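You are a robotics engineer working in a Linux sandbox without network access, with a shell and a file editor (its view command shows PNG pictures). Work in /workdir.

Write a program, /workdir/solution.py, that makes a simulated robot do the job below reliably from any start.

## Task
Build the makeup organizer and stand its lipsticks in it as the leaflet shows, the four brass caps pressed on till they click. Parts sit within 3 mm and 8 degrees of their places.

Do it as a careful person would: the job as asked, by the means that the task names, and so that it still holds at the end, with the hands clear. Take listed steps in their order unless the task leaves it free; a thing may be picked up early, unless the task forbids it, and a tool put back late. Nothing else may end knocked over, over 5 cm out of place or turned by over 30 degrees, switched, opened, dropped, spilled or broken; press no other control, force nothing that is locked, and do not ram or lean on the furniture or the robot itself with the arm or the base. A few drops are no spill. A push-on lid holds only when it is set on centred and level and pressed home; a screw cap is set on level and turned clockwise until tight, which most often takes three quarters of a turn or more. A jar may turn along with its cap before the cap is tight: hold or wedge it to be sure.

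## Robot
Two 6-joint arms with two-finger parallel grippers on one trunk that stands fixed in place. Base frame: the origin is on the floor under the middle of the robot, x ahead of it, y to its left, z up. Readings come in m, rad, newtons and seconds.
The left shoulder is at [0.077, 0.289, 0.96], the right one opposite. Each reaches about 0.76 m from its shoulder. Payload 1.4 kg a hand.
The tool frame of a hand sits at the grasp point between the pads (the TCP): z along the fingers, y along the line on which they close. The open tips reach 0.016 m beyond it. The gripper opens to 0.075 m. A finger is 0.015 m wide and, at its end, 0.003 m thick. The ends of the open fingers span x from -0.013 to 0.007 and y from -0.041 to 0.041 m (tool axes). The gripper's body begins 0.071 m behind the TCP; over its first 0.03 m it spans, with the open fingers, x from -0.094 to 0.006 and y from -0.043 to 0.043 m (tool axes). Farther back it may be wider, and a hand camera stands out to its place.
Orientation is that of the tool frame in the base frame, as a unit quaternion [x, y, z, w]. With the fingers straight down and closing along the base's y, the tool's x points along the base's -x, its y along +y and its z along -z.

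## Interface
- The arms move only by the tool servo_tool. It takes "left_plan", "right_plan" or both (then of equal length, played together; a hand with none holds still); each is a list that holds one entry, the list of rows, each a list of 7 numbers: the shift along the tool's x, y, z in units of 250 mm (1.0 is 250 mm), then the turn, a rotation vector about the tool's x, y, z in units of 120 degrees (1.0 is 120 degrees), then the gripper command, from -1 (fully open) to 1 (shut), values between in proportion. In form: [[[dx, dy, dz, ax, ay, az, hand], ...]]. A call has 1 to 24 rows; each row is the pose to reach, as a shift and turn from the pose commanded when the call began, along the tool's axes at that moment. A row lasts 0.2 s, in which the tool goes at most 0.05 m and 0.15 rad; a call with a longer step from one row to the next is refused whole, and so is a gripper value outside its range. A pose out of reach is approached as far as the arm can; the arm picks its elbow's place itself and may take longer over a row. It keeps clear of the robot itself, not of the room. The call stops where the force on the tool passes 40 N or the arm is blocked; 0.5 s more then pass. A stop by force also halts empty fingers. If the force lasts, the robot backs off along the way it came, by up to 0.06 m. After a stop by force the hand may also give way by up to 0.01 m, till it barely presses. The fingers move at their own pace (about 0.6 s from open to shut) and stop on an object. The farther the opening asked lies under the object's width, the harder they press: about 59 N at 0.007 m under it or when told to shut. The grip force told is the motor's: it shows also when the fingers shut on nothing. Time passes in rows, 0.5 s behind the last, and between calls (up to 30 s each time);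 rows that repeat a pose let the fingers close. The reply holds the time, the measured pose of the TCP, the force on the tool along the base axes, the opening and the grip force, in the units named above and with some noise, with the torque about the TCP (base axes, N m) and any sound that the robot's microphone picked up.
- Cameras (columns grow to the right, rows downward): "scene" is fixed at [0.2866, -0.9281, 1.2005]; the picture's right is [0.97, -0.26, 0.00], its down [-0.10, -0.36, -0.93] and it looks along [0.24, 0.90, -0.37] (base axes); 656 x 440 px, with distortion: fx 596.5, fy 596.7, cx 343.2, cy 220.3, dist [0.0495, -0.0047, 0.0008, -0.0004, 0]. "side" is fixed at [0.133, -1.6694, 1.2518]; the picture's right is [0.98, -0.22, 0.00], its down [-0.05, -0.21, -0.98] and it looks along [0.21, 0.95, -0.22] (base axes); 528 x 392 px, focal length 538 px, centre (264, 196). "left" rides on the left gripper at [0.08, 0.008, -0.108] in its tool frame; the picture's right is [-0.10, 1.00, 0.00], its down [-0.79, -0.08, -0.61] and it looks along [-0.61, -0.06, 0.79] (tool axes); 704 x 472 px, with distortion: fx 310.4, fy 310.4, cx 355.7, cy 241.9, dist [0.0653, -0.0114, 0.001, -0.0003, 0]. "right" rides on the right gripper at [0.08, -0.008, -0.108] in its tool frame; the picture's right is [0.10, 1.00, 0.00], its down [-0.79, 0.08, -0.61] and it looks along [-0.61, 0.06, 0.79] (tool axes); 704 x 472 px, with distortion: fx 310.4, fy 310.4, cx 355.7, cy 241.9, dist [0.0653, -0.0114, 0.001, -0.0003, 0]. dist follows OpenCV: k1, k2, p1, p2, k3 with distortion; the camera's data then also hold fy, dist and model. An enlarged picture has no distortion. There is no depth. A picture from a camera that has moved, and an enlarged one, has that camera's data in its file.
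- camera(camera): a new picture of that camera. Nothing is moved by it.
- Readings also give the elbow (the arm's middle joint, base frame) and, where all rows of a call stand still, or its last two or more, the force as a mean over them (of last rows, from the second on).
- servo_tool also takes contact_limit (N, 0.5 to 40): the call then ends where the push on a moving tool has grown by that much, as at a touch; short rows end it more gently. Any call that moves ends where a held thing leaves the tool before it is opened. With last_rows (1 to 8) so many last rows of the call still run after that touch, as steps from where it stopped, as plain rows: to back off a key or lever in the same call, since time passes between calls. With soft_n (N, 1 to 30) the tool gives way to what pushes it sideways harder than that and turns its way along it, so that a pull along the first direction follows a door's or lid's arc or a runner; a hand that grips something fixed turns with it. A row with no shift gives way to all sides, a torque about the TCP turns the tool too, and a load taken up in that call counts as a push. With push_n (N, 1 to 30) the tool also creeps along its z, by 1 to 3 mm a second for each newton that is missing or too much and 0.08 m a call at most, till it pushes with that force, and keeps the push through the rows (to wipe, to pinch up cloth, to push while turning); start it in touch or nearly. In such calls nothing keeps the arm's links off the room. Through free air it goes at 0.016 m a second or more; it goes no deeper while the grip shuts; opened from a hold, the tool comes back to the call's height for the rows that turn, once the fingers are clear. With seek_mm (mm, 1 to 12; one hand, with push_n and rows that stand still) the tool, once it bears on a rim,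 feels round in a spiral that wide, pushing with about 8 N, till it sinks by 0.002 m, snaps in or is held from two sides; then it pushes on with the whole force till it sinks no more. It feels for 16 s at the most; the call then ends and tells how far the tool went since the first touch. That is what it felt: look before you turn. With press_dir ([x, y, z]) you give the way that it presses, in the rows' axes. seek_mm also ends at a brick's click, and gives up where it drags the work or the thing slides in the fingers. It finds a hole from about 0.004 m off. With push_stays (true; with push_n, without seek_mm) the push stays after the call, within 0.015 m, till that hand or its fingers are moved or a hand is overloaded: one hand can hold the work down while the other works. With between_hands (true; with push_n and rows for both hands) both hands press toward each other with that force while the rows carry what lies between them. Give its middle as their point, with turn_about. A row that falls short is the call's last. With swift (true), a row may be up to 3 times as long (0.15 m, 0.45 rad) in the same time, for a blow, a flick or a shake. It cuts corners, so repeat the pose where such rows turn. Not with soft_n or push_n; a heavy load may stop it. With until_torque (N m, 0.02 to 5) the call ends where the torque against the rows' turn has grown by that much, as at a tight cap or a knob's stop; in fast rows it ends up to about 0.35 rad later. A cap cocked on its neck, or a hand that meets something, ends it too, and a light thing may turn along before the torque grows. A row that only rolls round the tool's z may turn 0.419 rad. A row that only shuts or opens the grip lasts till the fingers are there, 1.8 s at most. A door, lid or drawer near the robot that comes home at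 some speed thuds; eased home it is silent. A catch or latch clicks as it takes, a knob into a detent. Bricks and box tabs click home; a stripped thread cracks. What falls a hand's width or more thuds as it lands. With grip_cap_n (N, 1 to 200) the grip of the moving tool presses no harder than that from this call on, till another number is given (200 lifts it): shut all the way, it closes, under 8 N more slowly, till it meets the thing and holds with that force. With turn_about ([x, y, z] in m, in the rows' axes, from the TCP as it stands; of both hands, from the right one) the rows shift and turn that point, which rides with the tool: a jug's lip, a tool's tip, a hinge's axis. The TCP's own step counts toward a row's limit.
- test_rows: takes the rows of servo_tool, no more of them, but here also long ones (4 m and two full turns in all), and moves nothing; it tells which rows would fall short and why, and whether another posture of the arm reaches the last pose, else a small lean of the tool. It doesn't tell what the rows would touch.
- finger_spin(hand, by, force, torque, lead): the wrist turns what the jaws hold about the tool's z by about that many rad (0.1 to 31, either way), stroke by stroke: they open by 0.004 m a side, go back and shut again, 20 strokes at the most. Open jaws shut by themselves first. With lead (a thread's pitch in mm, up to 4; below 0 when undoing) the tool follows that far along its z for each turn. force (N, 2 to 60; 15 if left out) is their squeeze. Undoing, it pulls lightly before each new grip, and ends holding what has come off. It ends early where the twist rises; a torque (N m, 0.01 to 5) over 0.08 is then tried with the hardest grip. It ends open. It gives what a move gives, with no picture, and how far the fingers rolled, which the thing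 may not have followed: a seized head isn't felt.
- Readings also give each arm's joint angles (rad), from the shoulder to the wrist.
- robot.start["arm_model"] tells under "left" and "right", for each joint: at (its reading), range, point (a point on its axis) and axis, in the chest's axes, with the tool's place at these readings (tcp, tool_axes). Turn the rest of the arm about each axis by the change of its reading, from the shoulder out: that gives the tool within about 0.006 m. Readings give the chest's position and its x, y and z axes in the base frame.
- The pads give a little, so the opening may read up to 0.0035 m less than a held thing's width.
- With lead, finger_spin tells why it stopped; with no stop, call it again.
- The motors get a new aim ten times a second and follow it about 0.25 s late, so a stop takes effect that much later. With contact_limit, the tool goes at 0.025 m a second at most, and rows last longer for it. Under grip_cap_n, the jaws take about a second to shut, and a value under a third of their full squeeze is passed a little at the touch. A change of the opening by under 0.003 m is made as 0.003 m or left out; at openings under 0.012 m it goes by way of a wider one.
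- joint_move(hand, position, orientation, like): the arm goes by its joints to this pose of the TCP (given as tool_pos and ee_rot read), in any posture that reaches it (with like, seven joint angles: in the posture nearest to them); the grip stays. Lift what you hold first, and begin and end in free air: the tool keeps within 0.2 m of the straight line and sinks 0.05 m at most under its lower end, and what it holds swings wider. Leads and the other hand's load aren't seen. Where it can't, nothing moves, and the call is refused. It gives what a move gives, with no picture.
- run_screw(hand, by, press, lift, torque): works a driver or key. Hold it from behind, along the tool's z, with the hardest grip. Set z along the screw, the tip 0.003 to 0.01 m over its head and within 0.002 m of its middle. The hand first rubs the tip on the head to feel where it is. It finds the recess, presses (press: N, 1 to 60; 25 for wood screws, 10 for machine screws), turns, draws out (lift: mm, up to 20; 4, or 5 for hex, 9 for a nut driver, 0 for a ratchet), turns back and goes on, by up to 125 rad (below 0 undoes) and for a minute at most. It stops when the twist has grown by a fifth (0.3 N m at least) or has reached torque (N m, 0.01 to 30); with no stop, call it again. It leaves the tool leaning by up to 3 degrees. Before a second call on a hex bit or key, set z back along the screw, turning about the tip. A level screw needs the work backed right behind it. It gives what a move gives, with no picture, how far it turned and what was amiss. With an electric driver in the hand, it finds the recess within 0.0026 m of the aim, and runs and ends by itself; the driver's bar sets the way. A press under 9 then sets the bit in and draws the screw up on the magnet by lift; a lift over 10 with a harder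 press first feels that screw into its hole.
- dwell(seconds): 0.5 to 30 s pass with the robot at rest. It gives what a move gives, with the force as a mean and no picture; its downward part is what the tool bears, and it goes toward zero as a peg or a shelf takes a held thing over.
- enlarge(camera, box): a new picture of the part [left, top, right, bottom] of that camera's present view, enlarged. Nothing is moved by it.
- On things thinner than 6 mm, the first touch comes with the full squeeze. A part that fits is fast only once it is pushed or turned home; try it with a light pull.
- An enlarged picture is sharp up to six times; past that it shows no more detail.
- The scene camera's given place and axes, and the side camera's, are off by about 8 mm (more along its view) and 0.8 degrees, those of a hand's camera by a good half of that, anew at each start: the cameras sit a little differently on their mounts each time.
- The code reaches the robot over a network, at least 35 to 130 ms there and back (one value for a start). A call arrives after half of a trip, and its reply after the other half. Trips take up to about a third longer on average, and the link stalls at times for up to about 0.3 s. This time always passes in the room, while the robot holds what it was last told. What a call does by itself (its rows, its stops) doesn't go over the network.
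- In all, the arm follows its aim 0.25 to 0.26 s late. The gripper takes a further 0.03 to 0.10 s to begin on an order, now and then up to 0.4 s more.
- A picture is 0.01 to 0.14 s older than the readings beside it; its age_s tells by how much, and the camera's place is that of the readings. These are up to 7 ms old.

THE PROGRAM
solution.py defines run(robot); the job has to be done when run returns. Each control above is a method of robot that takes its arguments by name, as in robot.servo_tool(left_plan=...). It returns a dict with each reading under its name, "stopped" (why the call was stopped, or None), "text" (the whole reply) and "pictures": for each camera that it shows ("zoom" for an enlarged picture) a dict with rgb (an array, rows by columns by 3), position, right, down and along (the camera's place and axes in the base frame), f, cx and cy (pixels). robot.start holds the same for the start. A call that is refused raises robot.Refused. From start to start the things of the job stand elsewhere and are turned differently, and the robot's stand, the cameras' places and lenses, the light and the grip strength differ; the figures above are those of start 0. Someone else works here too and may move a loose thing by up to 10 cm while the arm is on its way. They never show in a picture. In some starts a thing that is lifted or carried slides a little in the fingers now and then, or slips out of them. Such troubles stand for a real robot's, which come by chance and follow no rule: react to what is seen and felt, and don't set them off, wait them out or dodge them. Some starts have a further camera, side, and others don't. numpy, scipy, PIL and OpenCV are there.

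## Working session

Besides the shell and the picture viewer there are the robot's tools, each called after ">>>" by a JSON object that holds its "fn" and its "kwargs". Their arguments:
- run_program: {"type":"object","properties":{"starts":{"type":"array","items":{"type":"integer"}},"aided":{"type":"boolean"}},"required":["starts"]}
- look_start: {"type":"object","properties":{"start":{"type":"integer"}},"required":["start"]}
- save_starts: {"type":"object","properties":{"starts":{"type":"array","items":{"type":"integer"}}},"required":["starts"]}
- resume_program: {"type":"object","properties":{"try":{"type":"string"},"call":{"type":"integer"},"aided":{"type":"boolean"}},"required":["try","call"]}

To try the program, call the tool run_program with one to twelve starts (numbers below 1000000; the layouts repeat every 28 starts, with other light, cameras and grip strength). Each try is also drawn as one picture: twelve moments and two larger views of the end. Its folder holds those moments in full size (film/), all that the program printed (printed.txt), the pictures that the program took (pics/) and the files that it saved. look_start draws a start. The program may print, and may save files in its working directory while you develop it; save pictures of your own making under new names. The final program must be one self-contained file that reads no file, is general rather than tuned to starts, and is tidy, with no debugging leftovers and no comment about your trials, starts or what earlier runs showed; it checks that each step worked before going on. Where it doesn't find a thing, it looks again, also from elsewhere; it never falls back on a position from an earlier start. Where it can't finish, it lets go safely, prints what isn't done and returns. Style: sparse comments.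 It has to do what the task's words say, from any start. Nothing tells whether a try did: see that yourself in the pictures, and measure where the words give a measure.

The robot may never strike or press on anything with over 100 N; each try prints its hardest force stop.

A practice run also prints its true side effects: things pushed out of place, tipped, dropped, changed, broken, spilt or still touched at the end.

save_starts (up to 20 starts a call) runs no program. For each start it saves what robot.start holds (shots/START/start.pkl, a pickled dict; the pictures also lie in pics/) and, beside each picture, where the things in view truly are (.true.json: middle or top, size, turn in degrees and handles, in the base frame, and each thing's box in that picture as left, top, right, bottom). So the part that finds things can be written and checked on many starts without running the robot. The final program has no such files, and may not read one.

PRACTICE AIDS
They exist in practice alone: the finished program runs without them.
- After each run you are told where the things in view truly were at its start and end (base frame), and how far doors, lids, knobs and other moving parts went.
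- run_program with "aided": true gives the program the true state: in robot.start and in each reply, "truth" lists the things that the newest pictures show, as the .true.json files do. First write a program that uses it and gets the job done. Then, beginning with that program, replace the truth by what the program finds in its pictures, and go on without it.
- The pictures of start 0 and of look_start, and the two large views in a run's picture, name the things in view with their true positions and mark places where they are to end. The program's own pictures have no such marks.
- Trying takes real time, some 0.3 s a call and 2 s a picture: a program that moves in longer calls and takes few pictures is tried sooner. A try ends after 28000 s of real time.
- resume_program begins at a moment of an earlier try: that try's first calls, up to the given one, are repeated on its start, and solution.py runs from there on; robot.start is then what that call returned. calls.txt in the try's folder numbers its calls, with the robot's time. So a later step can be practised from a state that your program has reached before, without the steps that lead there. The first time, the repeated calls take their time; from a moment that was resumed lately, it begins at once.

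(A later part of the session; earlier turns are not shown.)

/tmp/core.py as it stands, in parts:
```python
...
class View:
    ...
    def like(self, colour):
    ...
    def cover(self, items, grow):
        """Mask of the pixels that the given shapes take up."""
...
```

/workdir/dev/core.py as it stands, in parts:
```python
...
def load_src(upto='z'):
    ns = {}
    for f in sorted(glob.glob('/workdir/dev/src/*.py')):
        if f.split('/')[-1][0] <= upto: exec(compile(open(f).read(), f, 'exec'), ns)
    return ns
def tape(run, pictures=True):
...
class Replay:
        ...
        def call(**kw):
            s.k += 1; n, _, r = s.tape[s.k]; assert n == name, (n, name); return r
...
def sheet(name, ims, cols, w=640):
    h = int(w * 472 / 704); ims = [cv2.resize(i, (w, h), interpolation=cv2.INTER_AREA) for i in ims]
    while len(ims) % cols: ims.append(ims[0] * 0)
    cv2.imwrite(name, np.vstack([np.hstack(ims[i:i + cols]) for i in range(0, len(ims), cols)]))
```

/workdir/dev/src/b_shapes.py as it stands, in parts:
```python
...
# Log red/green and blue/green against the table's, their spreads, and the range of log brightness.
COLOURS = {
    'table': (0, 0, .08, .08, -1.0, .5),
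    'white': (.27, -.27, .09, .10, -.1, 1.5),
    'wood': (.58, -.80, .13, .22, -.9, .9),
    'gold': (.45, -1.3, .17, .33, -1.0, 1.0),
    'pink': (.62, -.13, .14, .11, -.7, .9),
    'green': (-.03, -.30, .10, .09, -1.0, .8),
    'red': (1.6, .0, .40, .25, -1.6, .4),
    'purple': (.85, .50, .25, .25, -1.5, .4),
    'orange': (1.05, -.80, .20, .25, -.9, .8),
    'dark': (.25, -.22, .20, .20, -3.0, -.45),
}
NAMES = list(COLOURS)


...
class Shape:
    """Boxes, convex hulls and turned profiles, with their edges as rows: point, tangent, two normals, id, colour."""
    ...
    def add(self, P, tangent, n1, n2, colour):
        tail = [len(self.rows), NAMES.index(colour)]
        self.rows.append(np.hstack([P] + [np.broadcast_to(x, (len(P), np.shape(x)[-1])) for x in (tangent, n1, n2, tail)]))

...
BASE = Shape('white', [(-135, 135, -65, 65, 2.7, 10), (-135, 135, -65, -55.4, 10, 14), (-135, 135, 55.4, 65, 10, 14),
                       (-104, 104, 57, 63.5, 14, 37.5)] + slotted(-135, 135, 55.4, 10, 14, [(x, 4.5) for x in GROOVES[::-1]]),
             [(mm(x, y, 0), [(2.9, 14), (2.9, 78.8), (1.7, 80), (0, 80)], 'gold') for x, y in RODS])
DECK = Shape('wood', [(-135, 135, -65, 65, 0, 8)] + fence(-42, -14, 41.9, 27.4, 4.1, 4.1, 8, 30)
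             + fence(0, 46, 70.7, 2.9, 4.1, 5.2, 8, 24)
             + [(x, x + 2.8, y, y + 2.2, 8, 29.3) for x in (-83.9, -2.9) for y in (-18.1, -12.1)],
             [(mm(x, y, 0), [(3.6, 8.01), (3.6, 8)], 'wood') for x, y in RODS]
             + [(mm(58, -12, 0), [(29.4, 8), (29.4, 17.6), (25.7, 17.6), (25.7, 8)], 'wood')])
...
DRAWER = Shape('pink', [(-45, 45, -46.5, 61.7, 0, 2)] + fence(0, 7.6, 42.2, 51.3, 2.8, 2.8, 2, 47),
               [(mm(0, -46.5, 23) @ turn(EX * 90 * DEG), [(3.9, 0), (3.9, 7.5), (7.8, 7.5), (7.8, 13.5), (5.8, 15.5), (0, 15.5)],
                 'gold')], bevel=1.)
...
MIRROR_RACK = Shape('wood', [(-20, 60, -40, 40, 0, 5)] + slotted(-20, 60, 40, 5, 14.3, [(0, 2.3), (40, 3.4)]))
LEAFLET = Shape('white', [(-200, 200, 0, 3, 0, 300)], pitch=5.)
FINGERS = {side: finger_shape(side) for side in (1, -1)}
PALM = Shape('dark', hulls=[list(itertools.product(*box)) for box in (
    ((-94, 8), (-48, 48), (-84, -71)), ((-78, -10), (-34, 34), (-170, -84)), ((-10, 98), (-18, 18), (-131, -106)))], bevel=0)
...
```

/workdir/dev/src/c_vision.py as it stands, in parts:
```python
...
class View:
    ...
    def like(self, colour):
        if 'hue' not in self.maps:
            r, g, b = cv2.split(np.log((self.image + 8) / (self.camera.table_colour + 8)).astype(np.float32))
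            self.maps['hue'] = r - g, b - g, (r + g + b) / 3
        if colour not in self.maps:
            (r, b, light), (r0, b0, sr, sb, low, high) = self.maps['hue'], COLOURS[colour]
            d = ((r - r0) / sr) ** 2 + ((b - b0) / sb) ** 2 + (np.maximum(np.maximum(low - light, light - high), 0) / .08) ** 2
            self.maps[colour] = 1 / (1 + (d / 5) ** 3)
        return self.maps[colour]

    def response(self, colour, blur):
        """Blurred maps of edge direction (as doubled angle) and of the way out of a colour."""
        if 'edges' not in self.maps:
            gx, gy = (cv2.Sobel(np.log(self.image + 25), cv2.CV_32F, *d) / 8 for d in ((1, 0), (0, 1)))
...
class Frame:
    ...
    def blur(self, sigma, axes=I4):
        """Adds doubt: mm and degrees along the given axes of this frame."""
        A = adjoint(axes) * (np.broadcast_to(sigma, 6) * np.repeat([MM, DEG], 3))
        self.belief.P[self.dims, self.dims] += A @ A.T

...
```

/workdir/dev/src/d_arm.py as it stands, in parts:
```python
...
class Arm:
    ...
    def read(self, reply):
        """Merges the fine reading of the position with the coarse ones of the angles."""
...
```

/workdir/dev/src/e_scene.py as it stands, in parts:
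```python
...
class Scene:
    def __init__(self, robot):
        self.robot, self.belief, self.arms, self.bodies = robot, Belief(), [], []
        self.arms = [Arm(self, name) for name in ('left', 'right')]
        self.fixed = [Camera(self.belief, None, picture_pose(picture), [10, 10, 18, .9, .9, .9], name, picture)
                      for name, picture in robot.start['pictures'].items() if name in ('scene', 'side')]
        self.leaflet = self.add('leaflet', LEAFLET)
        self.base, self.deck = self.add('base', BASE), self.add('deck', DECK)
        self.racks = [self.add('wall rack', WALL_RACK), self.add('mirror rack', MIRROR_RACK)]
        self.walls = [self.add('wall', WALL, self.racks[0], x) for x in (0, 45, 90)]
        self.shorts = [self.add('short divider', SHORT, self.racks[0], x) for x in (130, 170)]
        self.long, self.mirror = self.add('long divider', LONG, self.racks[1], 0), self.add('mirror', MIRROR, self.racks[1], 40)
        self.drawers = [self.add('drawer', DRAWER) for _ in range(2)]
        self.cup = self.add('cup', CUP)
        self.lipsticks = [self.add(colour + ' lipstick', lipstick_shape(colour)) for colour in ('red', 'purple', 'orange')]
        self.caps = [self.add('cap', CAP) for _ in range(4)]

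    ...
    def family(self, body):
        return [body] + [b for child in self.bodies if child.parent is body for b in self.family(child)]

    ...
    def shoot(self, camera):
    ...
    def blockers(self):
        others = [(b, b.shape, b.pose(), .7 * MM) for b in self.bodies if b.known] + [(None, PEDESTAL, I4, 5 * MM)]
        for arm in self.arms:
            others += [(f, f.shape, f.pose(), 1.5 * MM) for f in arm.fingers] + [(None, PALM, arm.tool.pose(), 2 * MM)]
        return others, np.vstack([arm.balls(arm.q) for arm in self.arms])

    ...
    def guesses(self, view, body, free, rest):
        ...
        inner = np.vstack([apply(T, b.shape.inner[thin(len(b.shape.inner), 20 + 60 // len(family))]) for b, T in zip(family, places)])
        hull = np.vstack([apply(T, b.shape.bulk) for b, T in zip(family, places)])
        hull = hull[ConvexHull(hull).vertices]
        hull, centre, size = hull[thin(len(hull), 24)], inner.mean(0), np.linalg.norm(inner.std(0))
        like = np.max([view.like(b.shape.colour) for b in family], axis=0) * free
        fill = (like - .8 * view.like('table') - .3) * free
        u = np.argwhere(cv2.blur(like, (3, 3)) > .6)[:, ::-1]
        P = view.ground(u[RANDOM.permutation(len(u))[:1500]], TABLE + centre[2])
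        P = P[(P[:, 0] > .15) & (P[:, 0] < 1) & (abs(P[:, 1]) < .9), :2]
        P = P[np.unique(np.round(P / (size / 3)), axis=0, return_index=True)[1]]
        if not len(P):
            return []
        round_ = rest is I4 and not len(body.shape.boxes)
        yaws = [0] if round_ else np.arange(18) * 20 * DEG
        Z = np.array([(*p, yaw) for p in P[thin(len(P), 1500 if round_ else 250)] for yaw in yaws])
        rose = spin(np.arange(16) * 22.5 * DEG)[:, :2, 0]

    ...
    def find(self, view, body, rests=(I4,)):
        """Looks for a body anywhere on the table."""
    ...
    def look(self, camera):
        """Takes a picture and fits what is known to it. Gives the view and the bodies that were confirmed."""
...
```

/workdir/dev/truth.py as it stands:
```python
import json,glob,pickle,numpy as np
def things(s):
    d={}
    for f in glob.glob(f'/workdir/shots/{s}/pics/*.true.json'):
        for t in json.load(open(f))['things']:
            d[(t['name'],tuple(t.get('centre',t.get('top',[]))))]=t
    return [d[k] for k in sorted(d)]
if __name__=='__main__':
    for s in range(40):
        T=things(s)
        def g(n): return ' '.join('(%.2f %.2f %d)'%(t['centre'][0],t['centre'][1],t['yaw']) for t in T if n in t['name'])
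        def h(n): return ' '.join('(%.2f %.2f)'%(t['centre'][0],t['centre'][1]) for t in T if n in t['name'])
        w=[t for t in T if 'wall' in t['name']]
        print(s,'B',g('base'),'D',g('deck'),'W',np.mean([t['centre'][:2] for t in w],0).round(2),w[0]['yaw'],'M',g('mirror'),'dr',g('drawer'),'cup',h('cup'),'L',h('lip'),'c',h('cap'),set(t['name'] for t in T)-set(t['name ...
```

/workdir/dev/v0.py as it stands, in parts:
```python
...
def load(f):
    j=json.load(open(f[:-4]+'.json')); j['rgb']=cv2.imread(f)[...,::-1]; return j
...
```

View /tmp/m1.png

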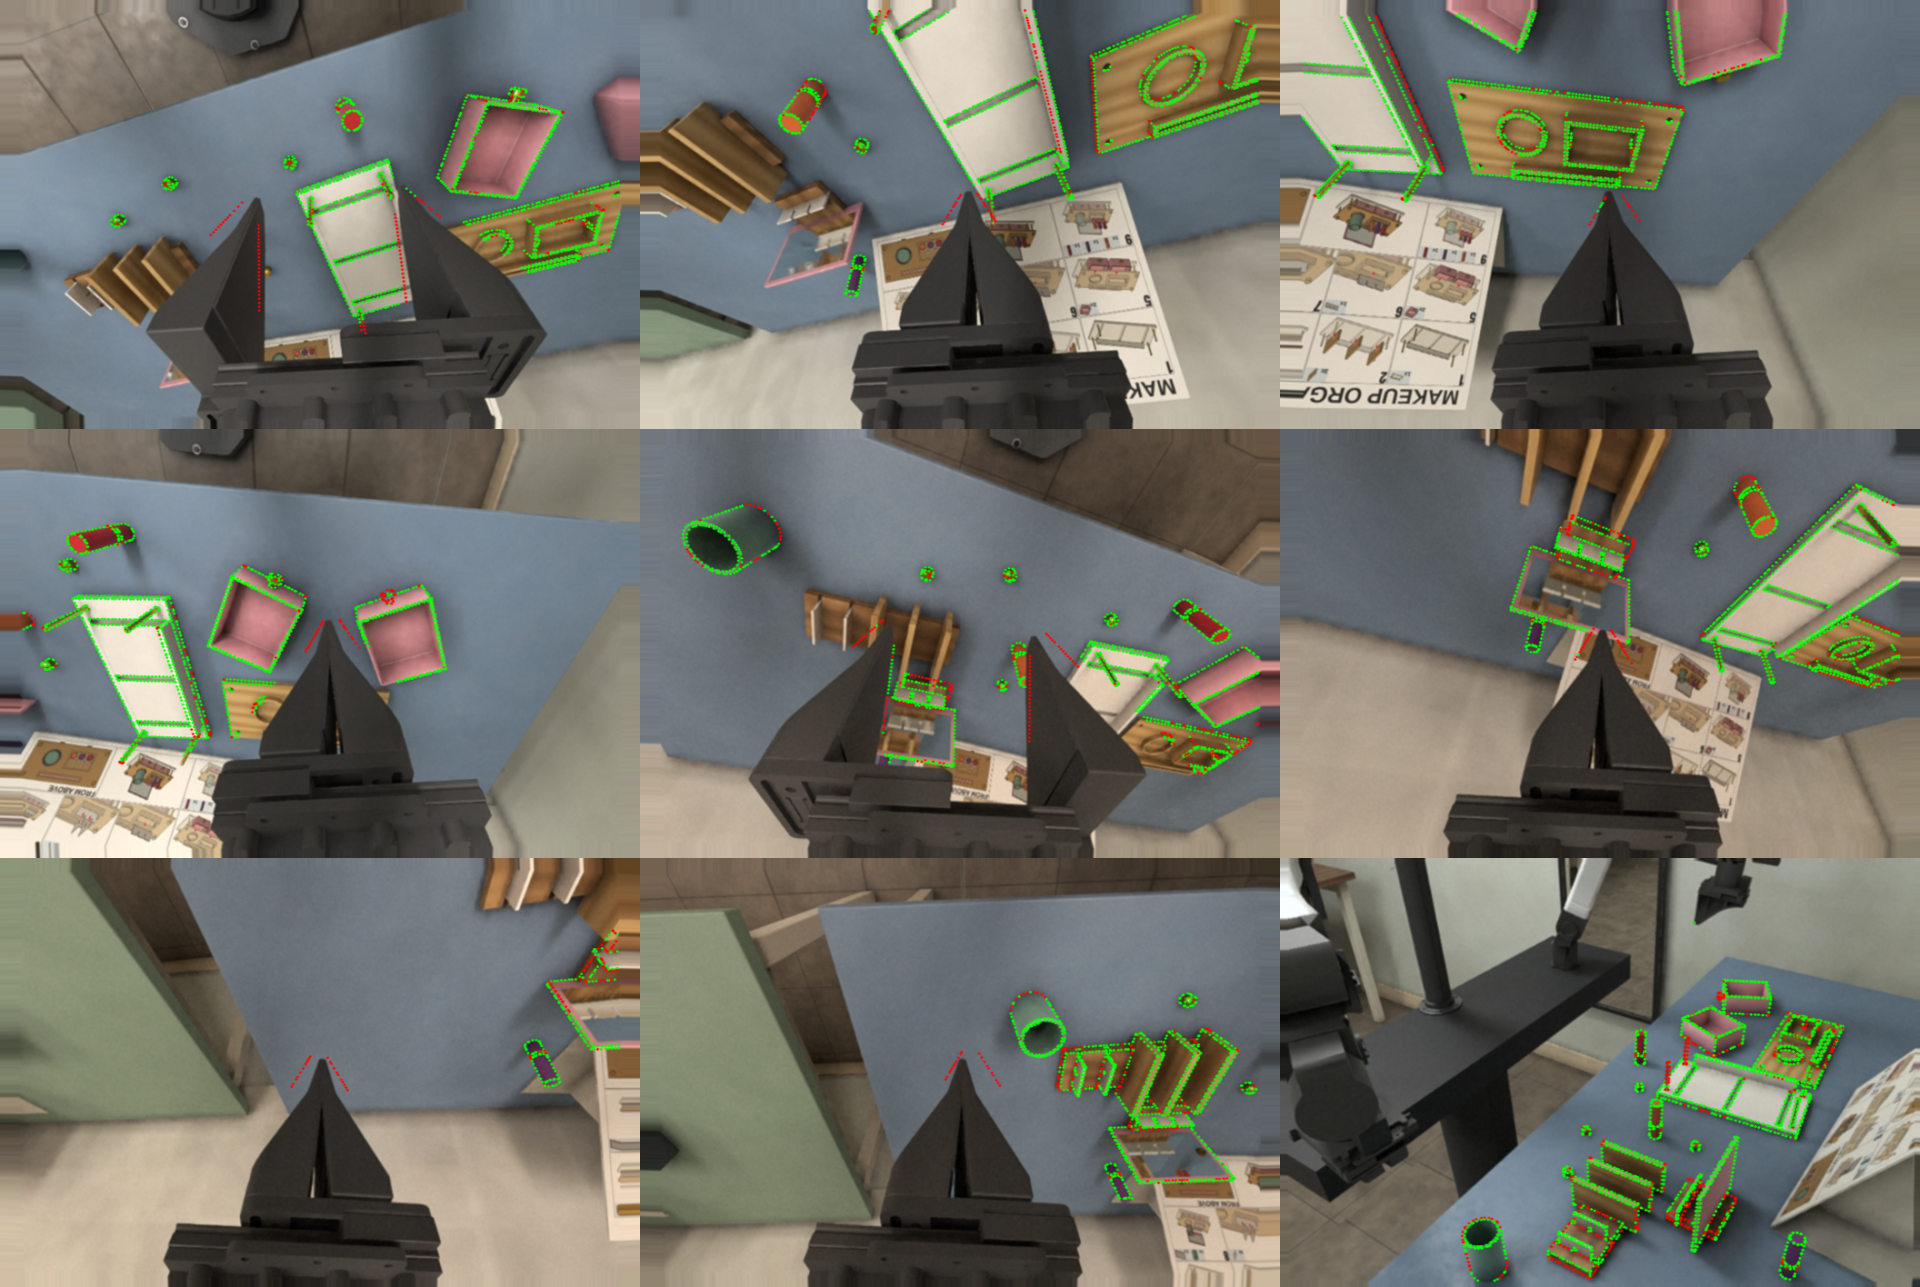

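```bash
cd /workdir; cat > /tmp/t2.py <<'E'
import sys,time; sys.path.insert(0,'/workdir/dev')
from core import *
ns=load_src(); globals().update(ns)
ns['log']=lambda *a: None
data={}
for s in [int(x) for x in sys.argv[2:]]:
    R=Replay(f'009_start{s}'); S=Scene(R)
    while R.k+1<len(R.tape):
        n,kw,r=R.tape[R.k+1]
        if n!='camera': S.call(n); continue
        cam={c.name:c for c in [a.camera for a in S.arms]+S.fixed}[kw['camera']]
        view,seen=S.look(cam)
        for b in S.bodies[1:]:
            if not b.known and b.parent is None:
                if S.find(view,b): seen+=S.family(b)
        view.like('table'); hue=np.dstack(view.maps['hue']); others,_=S.blockers()
        covers={id(o):view.cover([(o[1],o[2])],0) for o in others}
        for b in set(seen)|set(S.racks)|set(f for a in S.arms if a.camera is cam for f in a.fingers):
            if b.name!='finger' and not b.known: continue
            m=[covers[id(o)] for o in others if o[0] is b][0]*view.valid
            if b.name!='finger':
                for o in others:
                    if o[0] is not b and o[0] is not b.parent: m=m*(1-covers[id(o)])
            m=cv2.erode(m,np.ones((9,9) if b.name=='finger' else (4,4),np.uint8))>0
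            if m.sum()>20: data.setdefault(b.name,[]).append((s,cam.name,hue[m][::max(1,m.sum()//300)]))
        if cam.name=='scene': break
    print(s,[(c.name,c.table_colour) for c in [a.camera for a in S.arms]+S.fixed[:1]],[b.name for b in S.bodies if not b.known])
pickle.dump(data,open(sys.argv[1],'wb'))
E
python /tmp/t2.py /tmp/c1.pkl 1 4 6 7 & python /tmp/t2.py /tmp/c2.pkl 11 12 20 21; wait; python - <<'E'
import pickle,numpy as np
np.set_printoptions(precision=2, suppress=True, linewidth=220)
a=pickle.load(open('/tmp/c1.pkl','rb'));b=pickle.load(open('/tmp/c2.pkl','rb'))
for k in a:
    L=a[k]+b.get(k,[]); X=np.vstack([x[2] for x in L]); M=np.array([np.median(x[2],0) for x in L])
    print('%-16s'%k,len(L),*[np.percentile(X[:,i],[3,16,50,84,97]) for i in range(3)],'sd of medians',M.std(0))
E
```

```text
1 [('left', array([103.37, 116.1 , 127.45], dtype=float32)), ('right', array([ 98.79, 105.24, 111.12], dtype=float32)), ('scene', array([ 87.15, 102.16, 114.1 ], dtype=float32))] ['leaflet', 'mirror rack', 'long divider', 'mirror']
4 [('left', array([ 91.88,  98.09, 100.72], dtype=float32)), ('right', array([112.52, 118.48, 122.72], dtype=float32)), ('scene', array([112.22, 106.93, 105.26], dtype=float32))] ['leaflet', 'mirror rack', 'long divider', 'mirror']
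6 [('left', array([ 94.75, 107.18, 103.83], dtype=float32)), ('right', array([ 95.35, 102.11, 107.89], dtype=float32)), ('scene', array([ 93.97, 105.25, 112.82], dtype=float32))] ['leaflet']
7 [('left', array([104.07, 111.22, 118.58], dtype=float32)), ('right', array([107.38, 122.36, 132.84], dtype=float32)), ('scene', array([ 90.56, 100.58, 110.11], dtype=float32))] ['leaflet', 'mirror rack', 'long divider', 'mirror']
11 [('left', array([ 99.35, 116.05, 131.51], dtype=float32)), ('right', array([115.48, 130.69, 146.19], dtype=float32)), ('scene', array([ 92.86, 108.38, 123.81], dtype=float32))] ['leaflet', 'mirror rack', 'long divider', 'mirror', 'cap']
12 [('left', array([ 88.26, 100.71, 112.56], dtype=float32)), ('right', array([ 90.46, 105.14, 117.15], dtype=float32)), ('scene', array([ 88.6 , 105.08, 118.91], dtype=float32))] ['leaflet']
20 [('left', array([ 90.04, 103.93, 115.34], dtype=float32)), ('right', array([105.11, 121.2 , 133.28], dtype=float32)), ('scene', array([ 81.56,  92.88, 103.12], dtype=float32))] ['leaflet']
21 [('left', array([113.5 , 124.51, 136.51], dtype=float32)), ('right', array([100.67, 111.17, 122.43], dtype=float32)), ('scene', array([104.46, 114.33, 123.81], dtype=float32))] ['leaflet']
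drawer           63 [0.36 0.44 0.49 0.54 0.6 ] [-0.13 -0.09 -0.07 -0.06 -0.04] [-0.54 -0.2   0.08  0.27  0.39] sd of medians [0.02 0.01 0.08]
finger           128 [0.   0.13 0.14 0.16 0.2 ] [-0.23 -0.17 -0.14 -0.12 -0.01] [-1.9  -1.03 -0.75 -0.4   0.32] sd of medians [0.01 0.01 0.14]
red lipstick     33 [0.35 0.77 1.17 1.33 1.42] [-0.54 -0.13 -0.02  0.03  0.05] [-1.   -0.79 -0.59 -0.31 -0.17] sd of medians [0.2  0.03 0.15]
base             49 [0.14 0.15 0.16 0.17 0.25] [-0.33 -0.18 -0.17 -0.16 -0.14] [-0.32  0.14  0.49  0.59  0.65] sd of medians [0.   0.   0.11]
cap              84 [0.17 0.23 0.31 0.37 0.4 ] [-1.04 -0.94 -0.79 -0.62 -0.45] [-0.88 -0.69 -0.41 -0.08  0.38] sd of medians [0.04 0.07 0.12]
wall rack        26 [0.15 0.35 0.39 0.41 0.43] [-0.53 -0.5  -0.47 -0.39 -0.15] [-0.98 -0.77 -0.4  -0.07  0.12] sd of medians [0.06 0.08 0.23]
wall             71 [0.29 0.32 0.37 0.41 0.44] [-0.66 -0.59 -0.53 -0.47 -0.37] [-0.93 -0.71 -0.41  0.1   0.3 ] sd of medians [0.02 0.03 0.24]
short divider    35 [0.15 0.18 0.21 0.29 0.39] [-0.46 -0.31 -0.21 -0.19 -0.16] [-0.5  -0.26 -0.01  0.29  0.58] sd of medians [0.03 0.04 0.27]
orange lipstick  32 [0.42 0.62 0.73 0.77 0.78] [-0.71 -0.63 -0.56 -0.45 -0.33] [-0.71 -0.51 -0.28 -0.06  0.09] sd of medians [0.02 0.04 0.11]
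deck             36 [0.31 0.33 0.36 0.39 0.42] [-0.67 -0.6  -0.54 -0.5  -0.44] [-0.7  -0.41 -0.11  0.09  0.2 ] sd of medians [0.01 0.01 0.1 ]
purple lipstick  26 [0.3  0.43 0.56 0.63 0.67] [-0.32  0.2   0.38  0.44  0.47] [-0.79 -0.61 -0.43 -0.19 -0.03] sd of medians [0.04 0.04 0.11]
cup              29 [-0.18 -0.13 -0.12 -0.09 -0.06] [-0.31 -0.25 -0.2  -0.16 -0.11] [-1.2  -0.66 -0.28  0.02  0.17] sd of medians [0.01 0.01 0.15]
long divider     7 [0.16 0.18 0.2  0.25 0.39] [-0.46 -0.25 -0.2  -0.18 -0.16] [-0.3  -0.07  0.18  0.39  0.53] sd of medians [0.01 0.01 0.12]
mirror           8 [-0.04 -0.02  0.21  0.41  0.46] [-0.56 -0.41 -0.15 -0.02 -0.01] [-0.54 -0.27 -0.06  0.3   0.47] sd of medians [0.08 0.05 0.09]
mirror rack      9 [0.24 0.38 0.41 0.42 0.44] [-0.54 -0.5  -0.47 -0.41 -0.15] [-0.85 -0.69 -0.27 -0.05  0.24] sd of medians [0.02 0.1  0.2 ]
```

```bash
cd /workdir; python - <<'E'
p='/workdir/dev/src/b_shapes.py'; s=open(p).read()
old=s[s.index("COLOURS = {"):s.index("NAMES = list")]
s=s.replace(old,'''COLOURS = {
    'table': (0, 0, .035, .035, -1.0, .5),
    'white': (.17, -.19, .045, .055, -.3, 1.5),
    'paper': (.17, -.21, .05, .07, -.1, 1.5),
    'wood': (.37, -.51, .05, .085, -1.1, .5),
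    'gold': (.31, -.82, .08, .16, -1.0, .7),
    'pink': (.48, -.07, .075, .045, -.7, .6),
    'green': (-.12, -.20, .04, .055, -1.4, .4),
    'red': (1.15, -.02, .22, .08, -1.2, .1),
    'purple': (.56, .37, .11, .11, -1.0, .2),
    'orange': (.72, -.55, .075, .10, -.9, .3),
    'dark': (.14, -.14, .06, .06, -3.0, -.4),
}
''')
s=s.replace("LEAFLET = Shape('white'","LEAFLET = Shape('paper'")
open(p,'w').write(s)
p='/workdir/dev/src/c_vision.py'; s=open(p).read()
s=s.replace('''            self.maps[colour] = 1 / (1 + (d / 5) ** 3)
''','''            self.maps[colour] = 1 / (1 + (d / 5) ** 3)
            if colour == 'paper':
                ink = (cv2.morphologyEx(light, cv2.MORPH_BLACKHAT, np.ones((9, 9))) > .09) * (cv2.blur(self.maps[colour], (15, 15)) > .3)
                disc = cv2.getStructuringElement(cv2.MORPH_ELLIPSE, (41, 41))
                self.maps[colour] = cv2.blur(cv2.morphologyEx(ink.astype(np.float32), cv2.MORPH_CLOSE, disc), (5, 5))
''')
open(p,'w').write(s)
E
cat > /tmp/t3.py <<'E'
import sys,time; sys.path.insert(0,'/workdir/dev')
from core import *
ns=load_src(); globals().update(ns)
ns['log']=lambda *a: None
ims=[]
for s in (1,4,12):
    R=Replay(f'009_start{s}'); S=Scene(R); k=0
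    while R.k+1<len(R.tape):
        n,kw,r=R.tape[R.k+1]
        if n!='camera': S.call(n); continue
        cam={c.name:c for c in [a.camera for a in S.arms]+S.fixed}[kw['camera']]
        view=S.shoot(cam); k+=1
        if k in (2,6,9):
            im=view.image[...,::-1].copy(); im[...,2]*=1-.7*view.like('paper'); im[...,1]*=1-.5*view.like('table'); ims.append(im.astype(np.uint8))
        if cam.name=='scene': break
sheet('/tmp/m.png',ims,3,560)
E
python /tmp/t3.py
```

```text
(no output)
```

View /tmp/m.png

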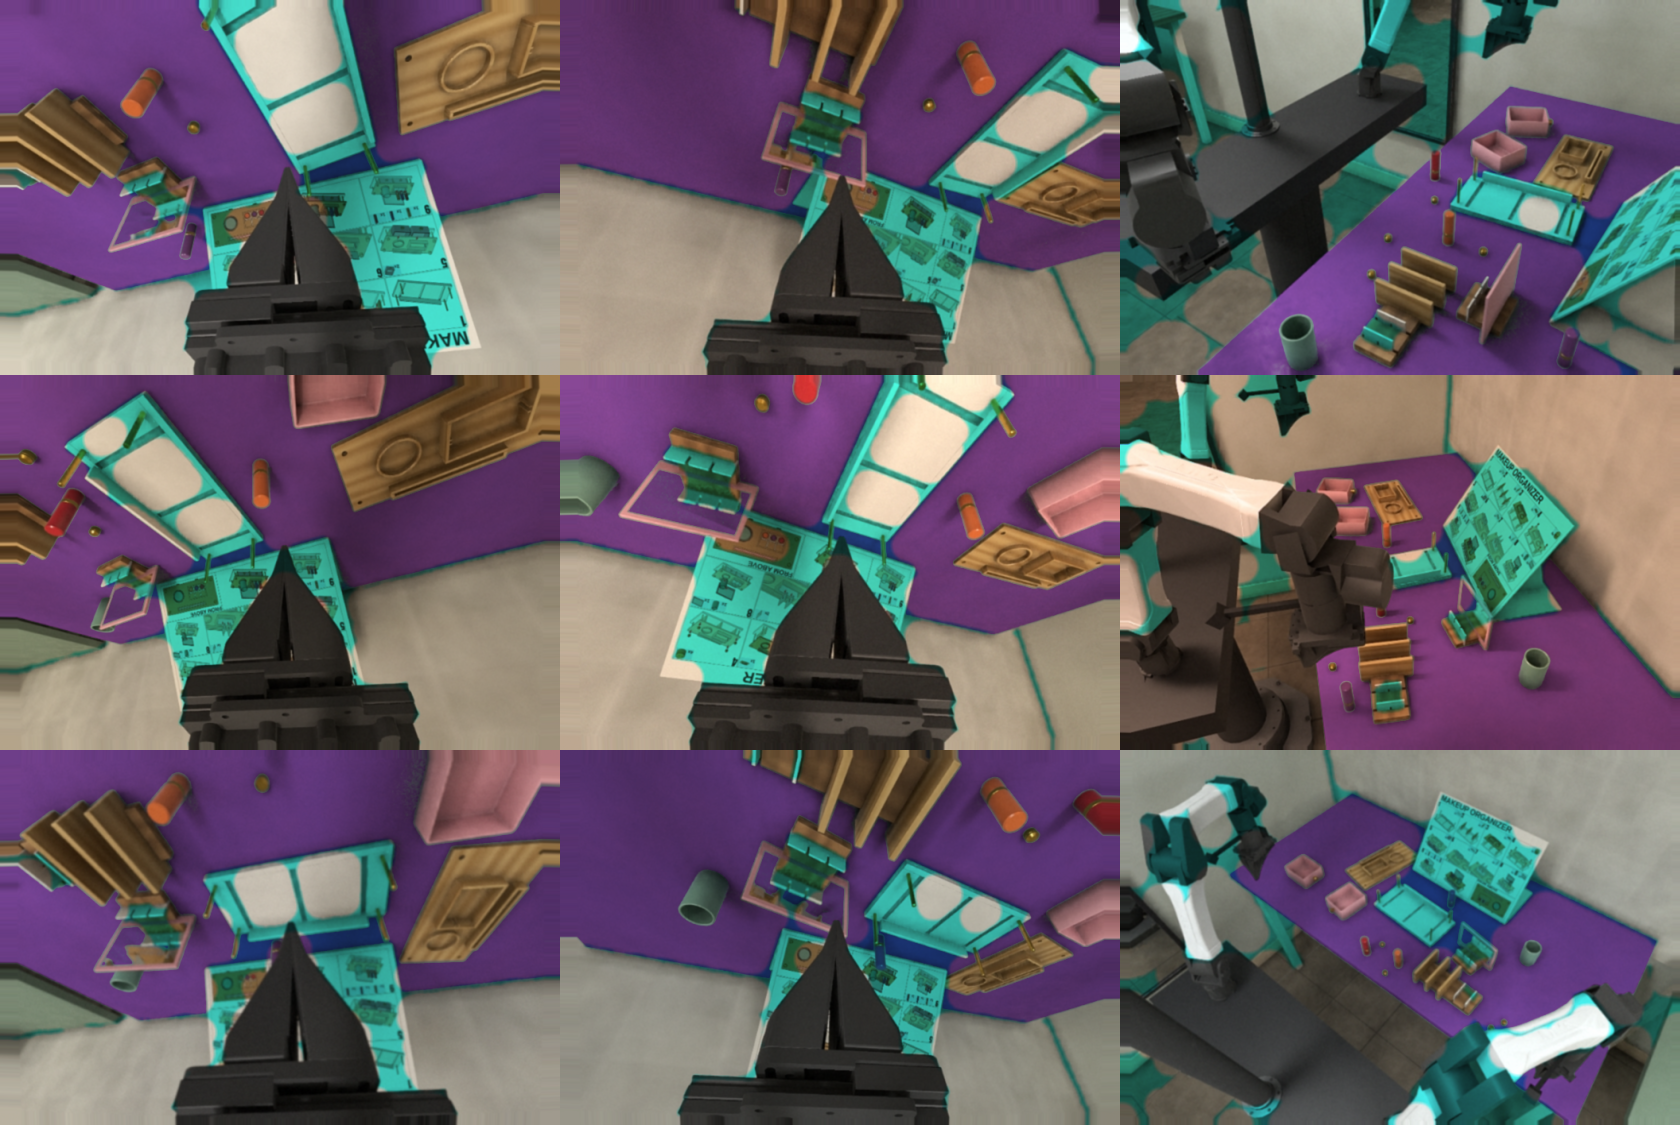

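```bash
cd /workdir; python - <<'E'
p='/workdir/dev/src/b_shapes.py'; s=open(p).read()
s=s.replace("LEAFLET = Shape('paper', [(-200, 200, 0, 3, 0, 300)], pitch=5.)\n","LEAFLET = Shape('white', [(-200, 200, 0, 3, 0, 300)], pitch=5.)\nLEAFLET.colour = 'paper'\n")
open(p,'w').write(s)
p='/workdir/dev/src/e_scene.py'; s=open(p).read()
s=s.replace("P = P[(P[:, 0] > .15) & (P[:, 0] < 1) & (abs(P[:, 1]) < .9), :2]","P = P[(P[:, 0] > .2) & (P[:, 0] < .86 + centre[2]) & (abs(P[:, 1]) < .85), :2]")
s=s.replace('''        self.leaflet = self.add('leaflet', LEAFLET)
        self.base, self.deck = self.add('base', BASE), self.add('deck', DECK)
''','''        self.base, self.deck = self.add('base', BASE), self.add('deck', DECK)
        self.drawers = [self.add('drawer', DRAWER) for _ in range(2)]
        self.leaflet = self.add('leaflet', LEAFLET)
''').replace('''        self.drawers = [self.add('drawer', DRAWER) for _ in range(2)]
        self.cup''','''        self.cup''')
open(p,'w').write(s)
E
python /tmp/t1.py 1 4 6 7 -v > /tmp/o1 & python /tmp/t1.py 11 12 20 21 -v > /tmp/o2; wait; cat /tmp/o1 /tmp/o2 | grep -A1 '^start'; cat /tmp/o1 /tmp/o2 | grep 'leaflet.*True'
```

```text
start 1 time 27.7
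base [-23  -2   1] 2; deck [-30   0   0] 2; drawer [-14 -10   1] -179; drawer [-46 -11   0] -179; leaflet [1.01 0.42] -178; wall rack [ 0.48 -0.13] -86; mirror rack MISSING; wall [-16  -4   0] 2; wall [-14  -4   0] 2; wall [-13  -4   0] 1; short  [-12  -4   0] 1; short  [-11  -4  -1] 1; long divider MISSING; mirror MISSING; cup [-10  -7   0] ; red li [-24  -8   0] ; purple [-14   3   0] ; orange [-19  -5   0] ; cap [-202  -74    0] ; cap [-189   91    0] ; cap [-169 -175    0] ; cap [-18  -3   0] 
--
start 4 time 25.3
base [27  2  1] -179; deck [17  4  0] 2; drawer [20 -1  1] 2; drawer [0 7 1] -179; leaflet [ 0.8  -0.07] -89; wall rack [ 0.51 -0.28] -96; mirror rack MISSING; wall [34 -1  0] 2; wall [35 -2  0] 2; wall [36 -2  0] 2; short  [37 -1  0] 2; short  [37 -2 -1] 2; long divider MISSING; mirror MISSING; cup [41  5  1] ; red li [31 -1  0] ; purple [37 -4  0] ; orange [24  2  0] ; cap [-97  55   0] ; cap [-166   88    0] ; cap [-166  -87    0] ; cap [321 127   0] 
--
start 6 time 31.0
base [-29  13   1] 1; deck [-36  14   0] 1; drawer [-35  12   1] 1; drawer [-17   4   1] -179; leaflet [ 0.78 -0.01] -88; wall rack [ 0.45 -0.25] -70; mirror rack MISSING; wall [-27  10   0] 1; wall [-26  10   0] 1; wall [-24  10   0] 1; short  [-25  10   2] 1; short  [-22   9   2] 0; long divider MISSING; mirror MISSING; cup [-21  13   0] ; red li [-28  11   0] ; purple [-29   9   0] ; orange [-28  15   0] ; cap [-63 400   0] ; cap [368 451   0] ; cap [ -2 422   0] ; cap [-21   9   0] 
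--
start 7 time 28.8
base [-2 32  1] 179; deck [ 3 31  0] 0; drawer [ 2 35  1] -1; drawer [ 5 35  1] -1; leaflet [1.   0.04] 24; wall rack [ 0.47 -0.02] -87; mirror rack MISSING; wall [-4 33  0] -1; wall [ -2 -12   0] -1; wall [ -3 -12   0] -1; short  [-6 31  0] -1; short  [-4 -8  0] -1; long divider MISSING; mirror MISSING; cup [-4 34  1] ; red li [-3 34  0] ; purple [-2 35  0] ; orange [-2 33 -1] ; cap [-273 -114    0] ; cap [-354  -81    0] ; cap [-5 31  0] ; cap [ 166 -108    0] 
--
start 11 time 26.2
base [-10   5   1] 0; deck [-11   5   0] 0; drawer [-11   5   1] 1; drawer [-11   7   0] 1; leaflet MISSING; wall rack [0.4  0.04] -124; mirror rack MISSING; wall [-9  4  0] 0; wall [-10   4   0] 0; wall [-10   4   0] 0; short  [-10   4   0] 0; short  [-10   4   0] 0; long divider MISSING; mirror MISSING; cup [-10   4   1] ; red li [-11   4   0] ; purple [-11   5   0] ; orange [-11   4   0] ; cap [-342 -234    0] ; cap [-9  5  0] ; cap [115  92   0] ; cap [-23 -47   0] 
--
start 12 time 31.0
base [ -4 -43   1] -1; deck [  2 -46   0] -2; drawer [  2 -39   1] -2; drawer [ 10 -22   0] 179; leaflet [1.13 0.02] 86; wall rack [ 0.49 -0.1 ] -94; mirror rack MISSING; wall [-7  6  0] -1; wall [-8  6  0] -1; wall [-12 -39   0] -1; short  [-11   1   0] -2; short  [-14 -38   0] -2; long divider MISSING; mirror MISSING; cup [-14 -46   1] ; red li [ -4 -38   0] ; purple [ -6 -45   0] ; orange [ -7 -39   0] ; cap [ -83 -114    0] ; cap [ 90 366   0] ; cap [ -4 -39   0] ; cap [ -43 -471    0] 
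--
start 20 time 26.6
base [14 24  1] -178; deck [ 6 25  0] 1; drawer [26 22  1] -178; drawer [ 7 21  1] 1; leaflet [0.81 0.1 ] 92; wall rack [ 0.56 -0.28] -94; mirror rack [ 0.77 -0.24] 0; wall [19 23 -1] 1; wall [ 15 -22   0] 1; wall [ 15 -23  -1] 1; short  [14 23 -1] 1; short  [ 19 -19   0] 0; long d [19 26  0] -88; mirror [19 27  0] 2; cup [20 19  1] ; red li [11 22  0] ; purple [14 20  0] ; orange [15 20  0] ; cap [-94 103   0] ; cap [-40  18   0] ; cap [-76   8   0] ; cap [17 22  0] 
--
start 21 time 28.3
base [ 51 -24   1] 0; deck [ 53 -24  -1] 0; drawer [ 53 -23   0] -1; drawer [ 70 -23   1] -180; leaflet [ 0.77 -0.06] 94; wall rack [ 0.52 -0.32] -96; mirror rack [ 0.73 -0.34] 12; wall [ 50 -23   0] 0; wall [ 51 -23   0] 0; wall [ 50 -25   0] 3; short  [ 50 -23   0] 0; short  [ 57 -24   0] 0; long d [ 52 -24   0] -89; mirror [ 53 -23   0] 0; cup [ 51 -28   0] ; red li [ 52 -23   0] ; purple [ 50 -25   0] ; orange [ 50 -24   0] ; cap [300 212   0] ; cap [191 466   0] ; cap [359 190   0] ; cap [300 212   0] 
   guess leaflet 0.51 [0.95 0.49] -149 True 0.51 80
   guess leaflet 0.43 [ 0.85 -0.04] -64 True 0.53 69
   guess leaflet 0.89 [ 0.79 -0.03] -81 True 0.75 216
   guess leaflet 0.43 [1.02 0.05] 18 True 0.51 98
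   guess leaflet 0.69 [1.11 0.  ] 92 True 0.52 152
   guess leaflet 0.59 [0.8  0.12] 94 True 0.8 84
   guess leaflet 0.34 [0.75 0.02] 119 True 0.77 64
```

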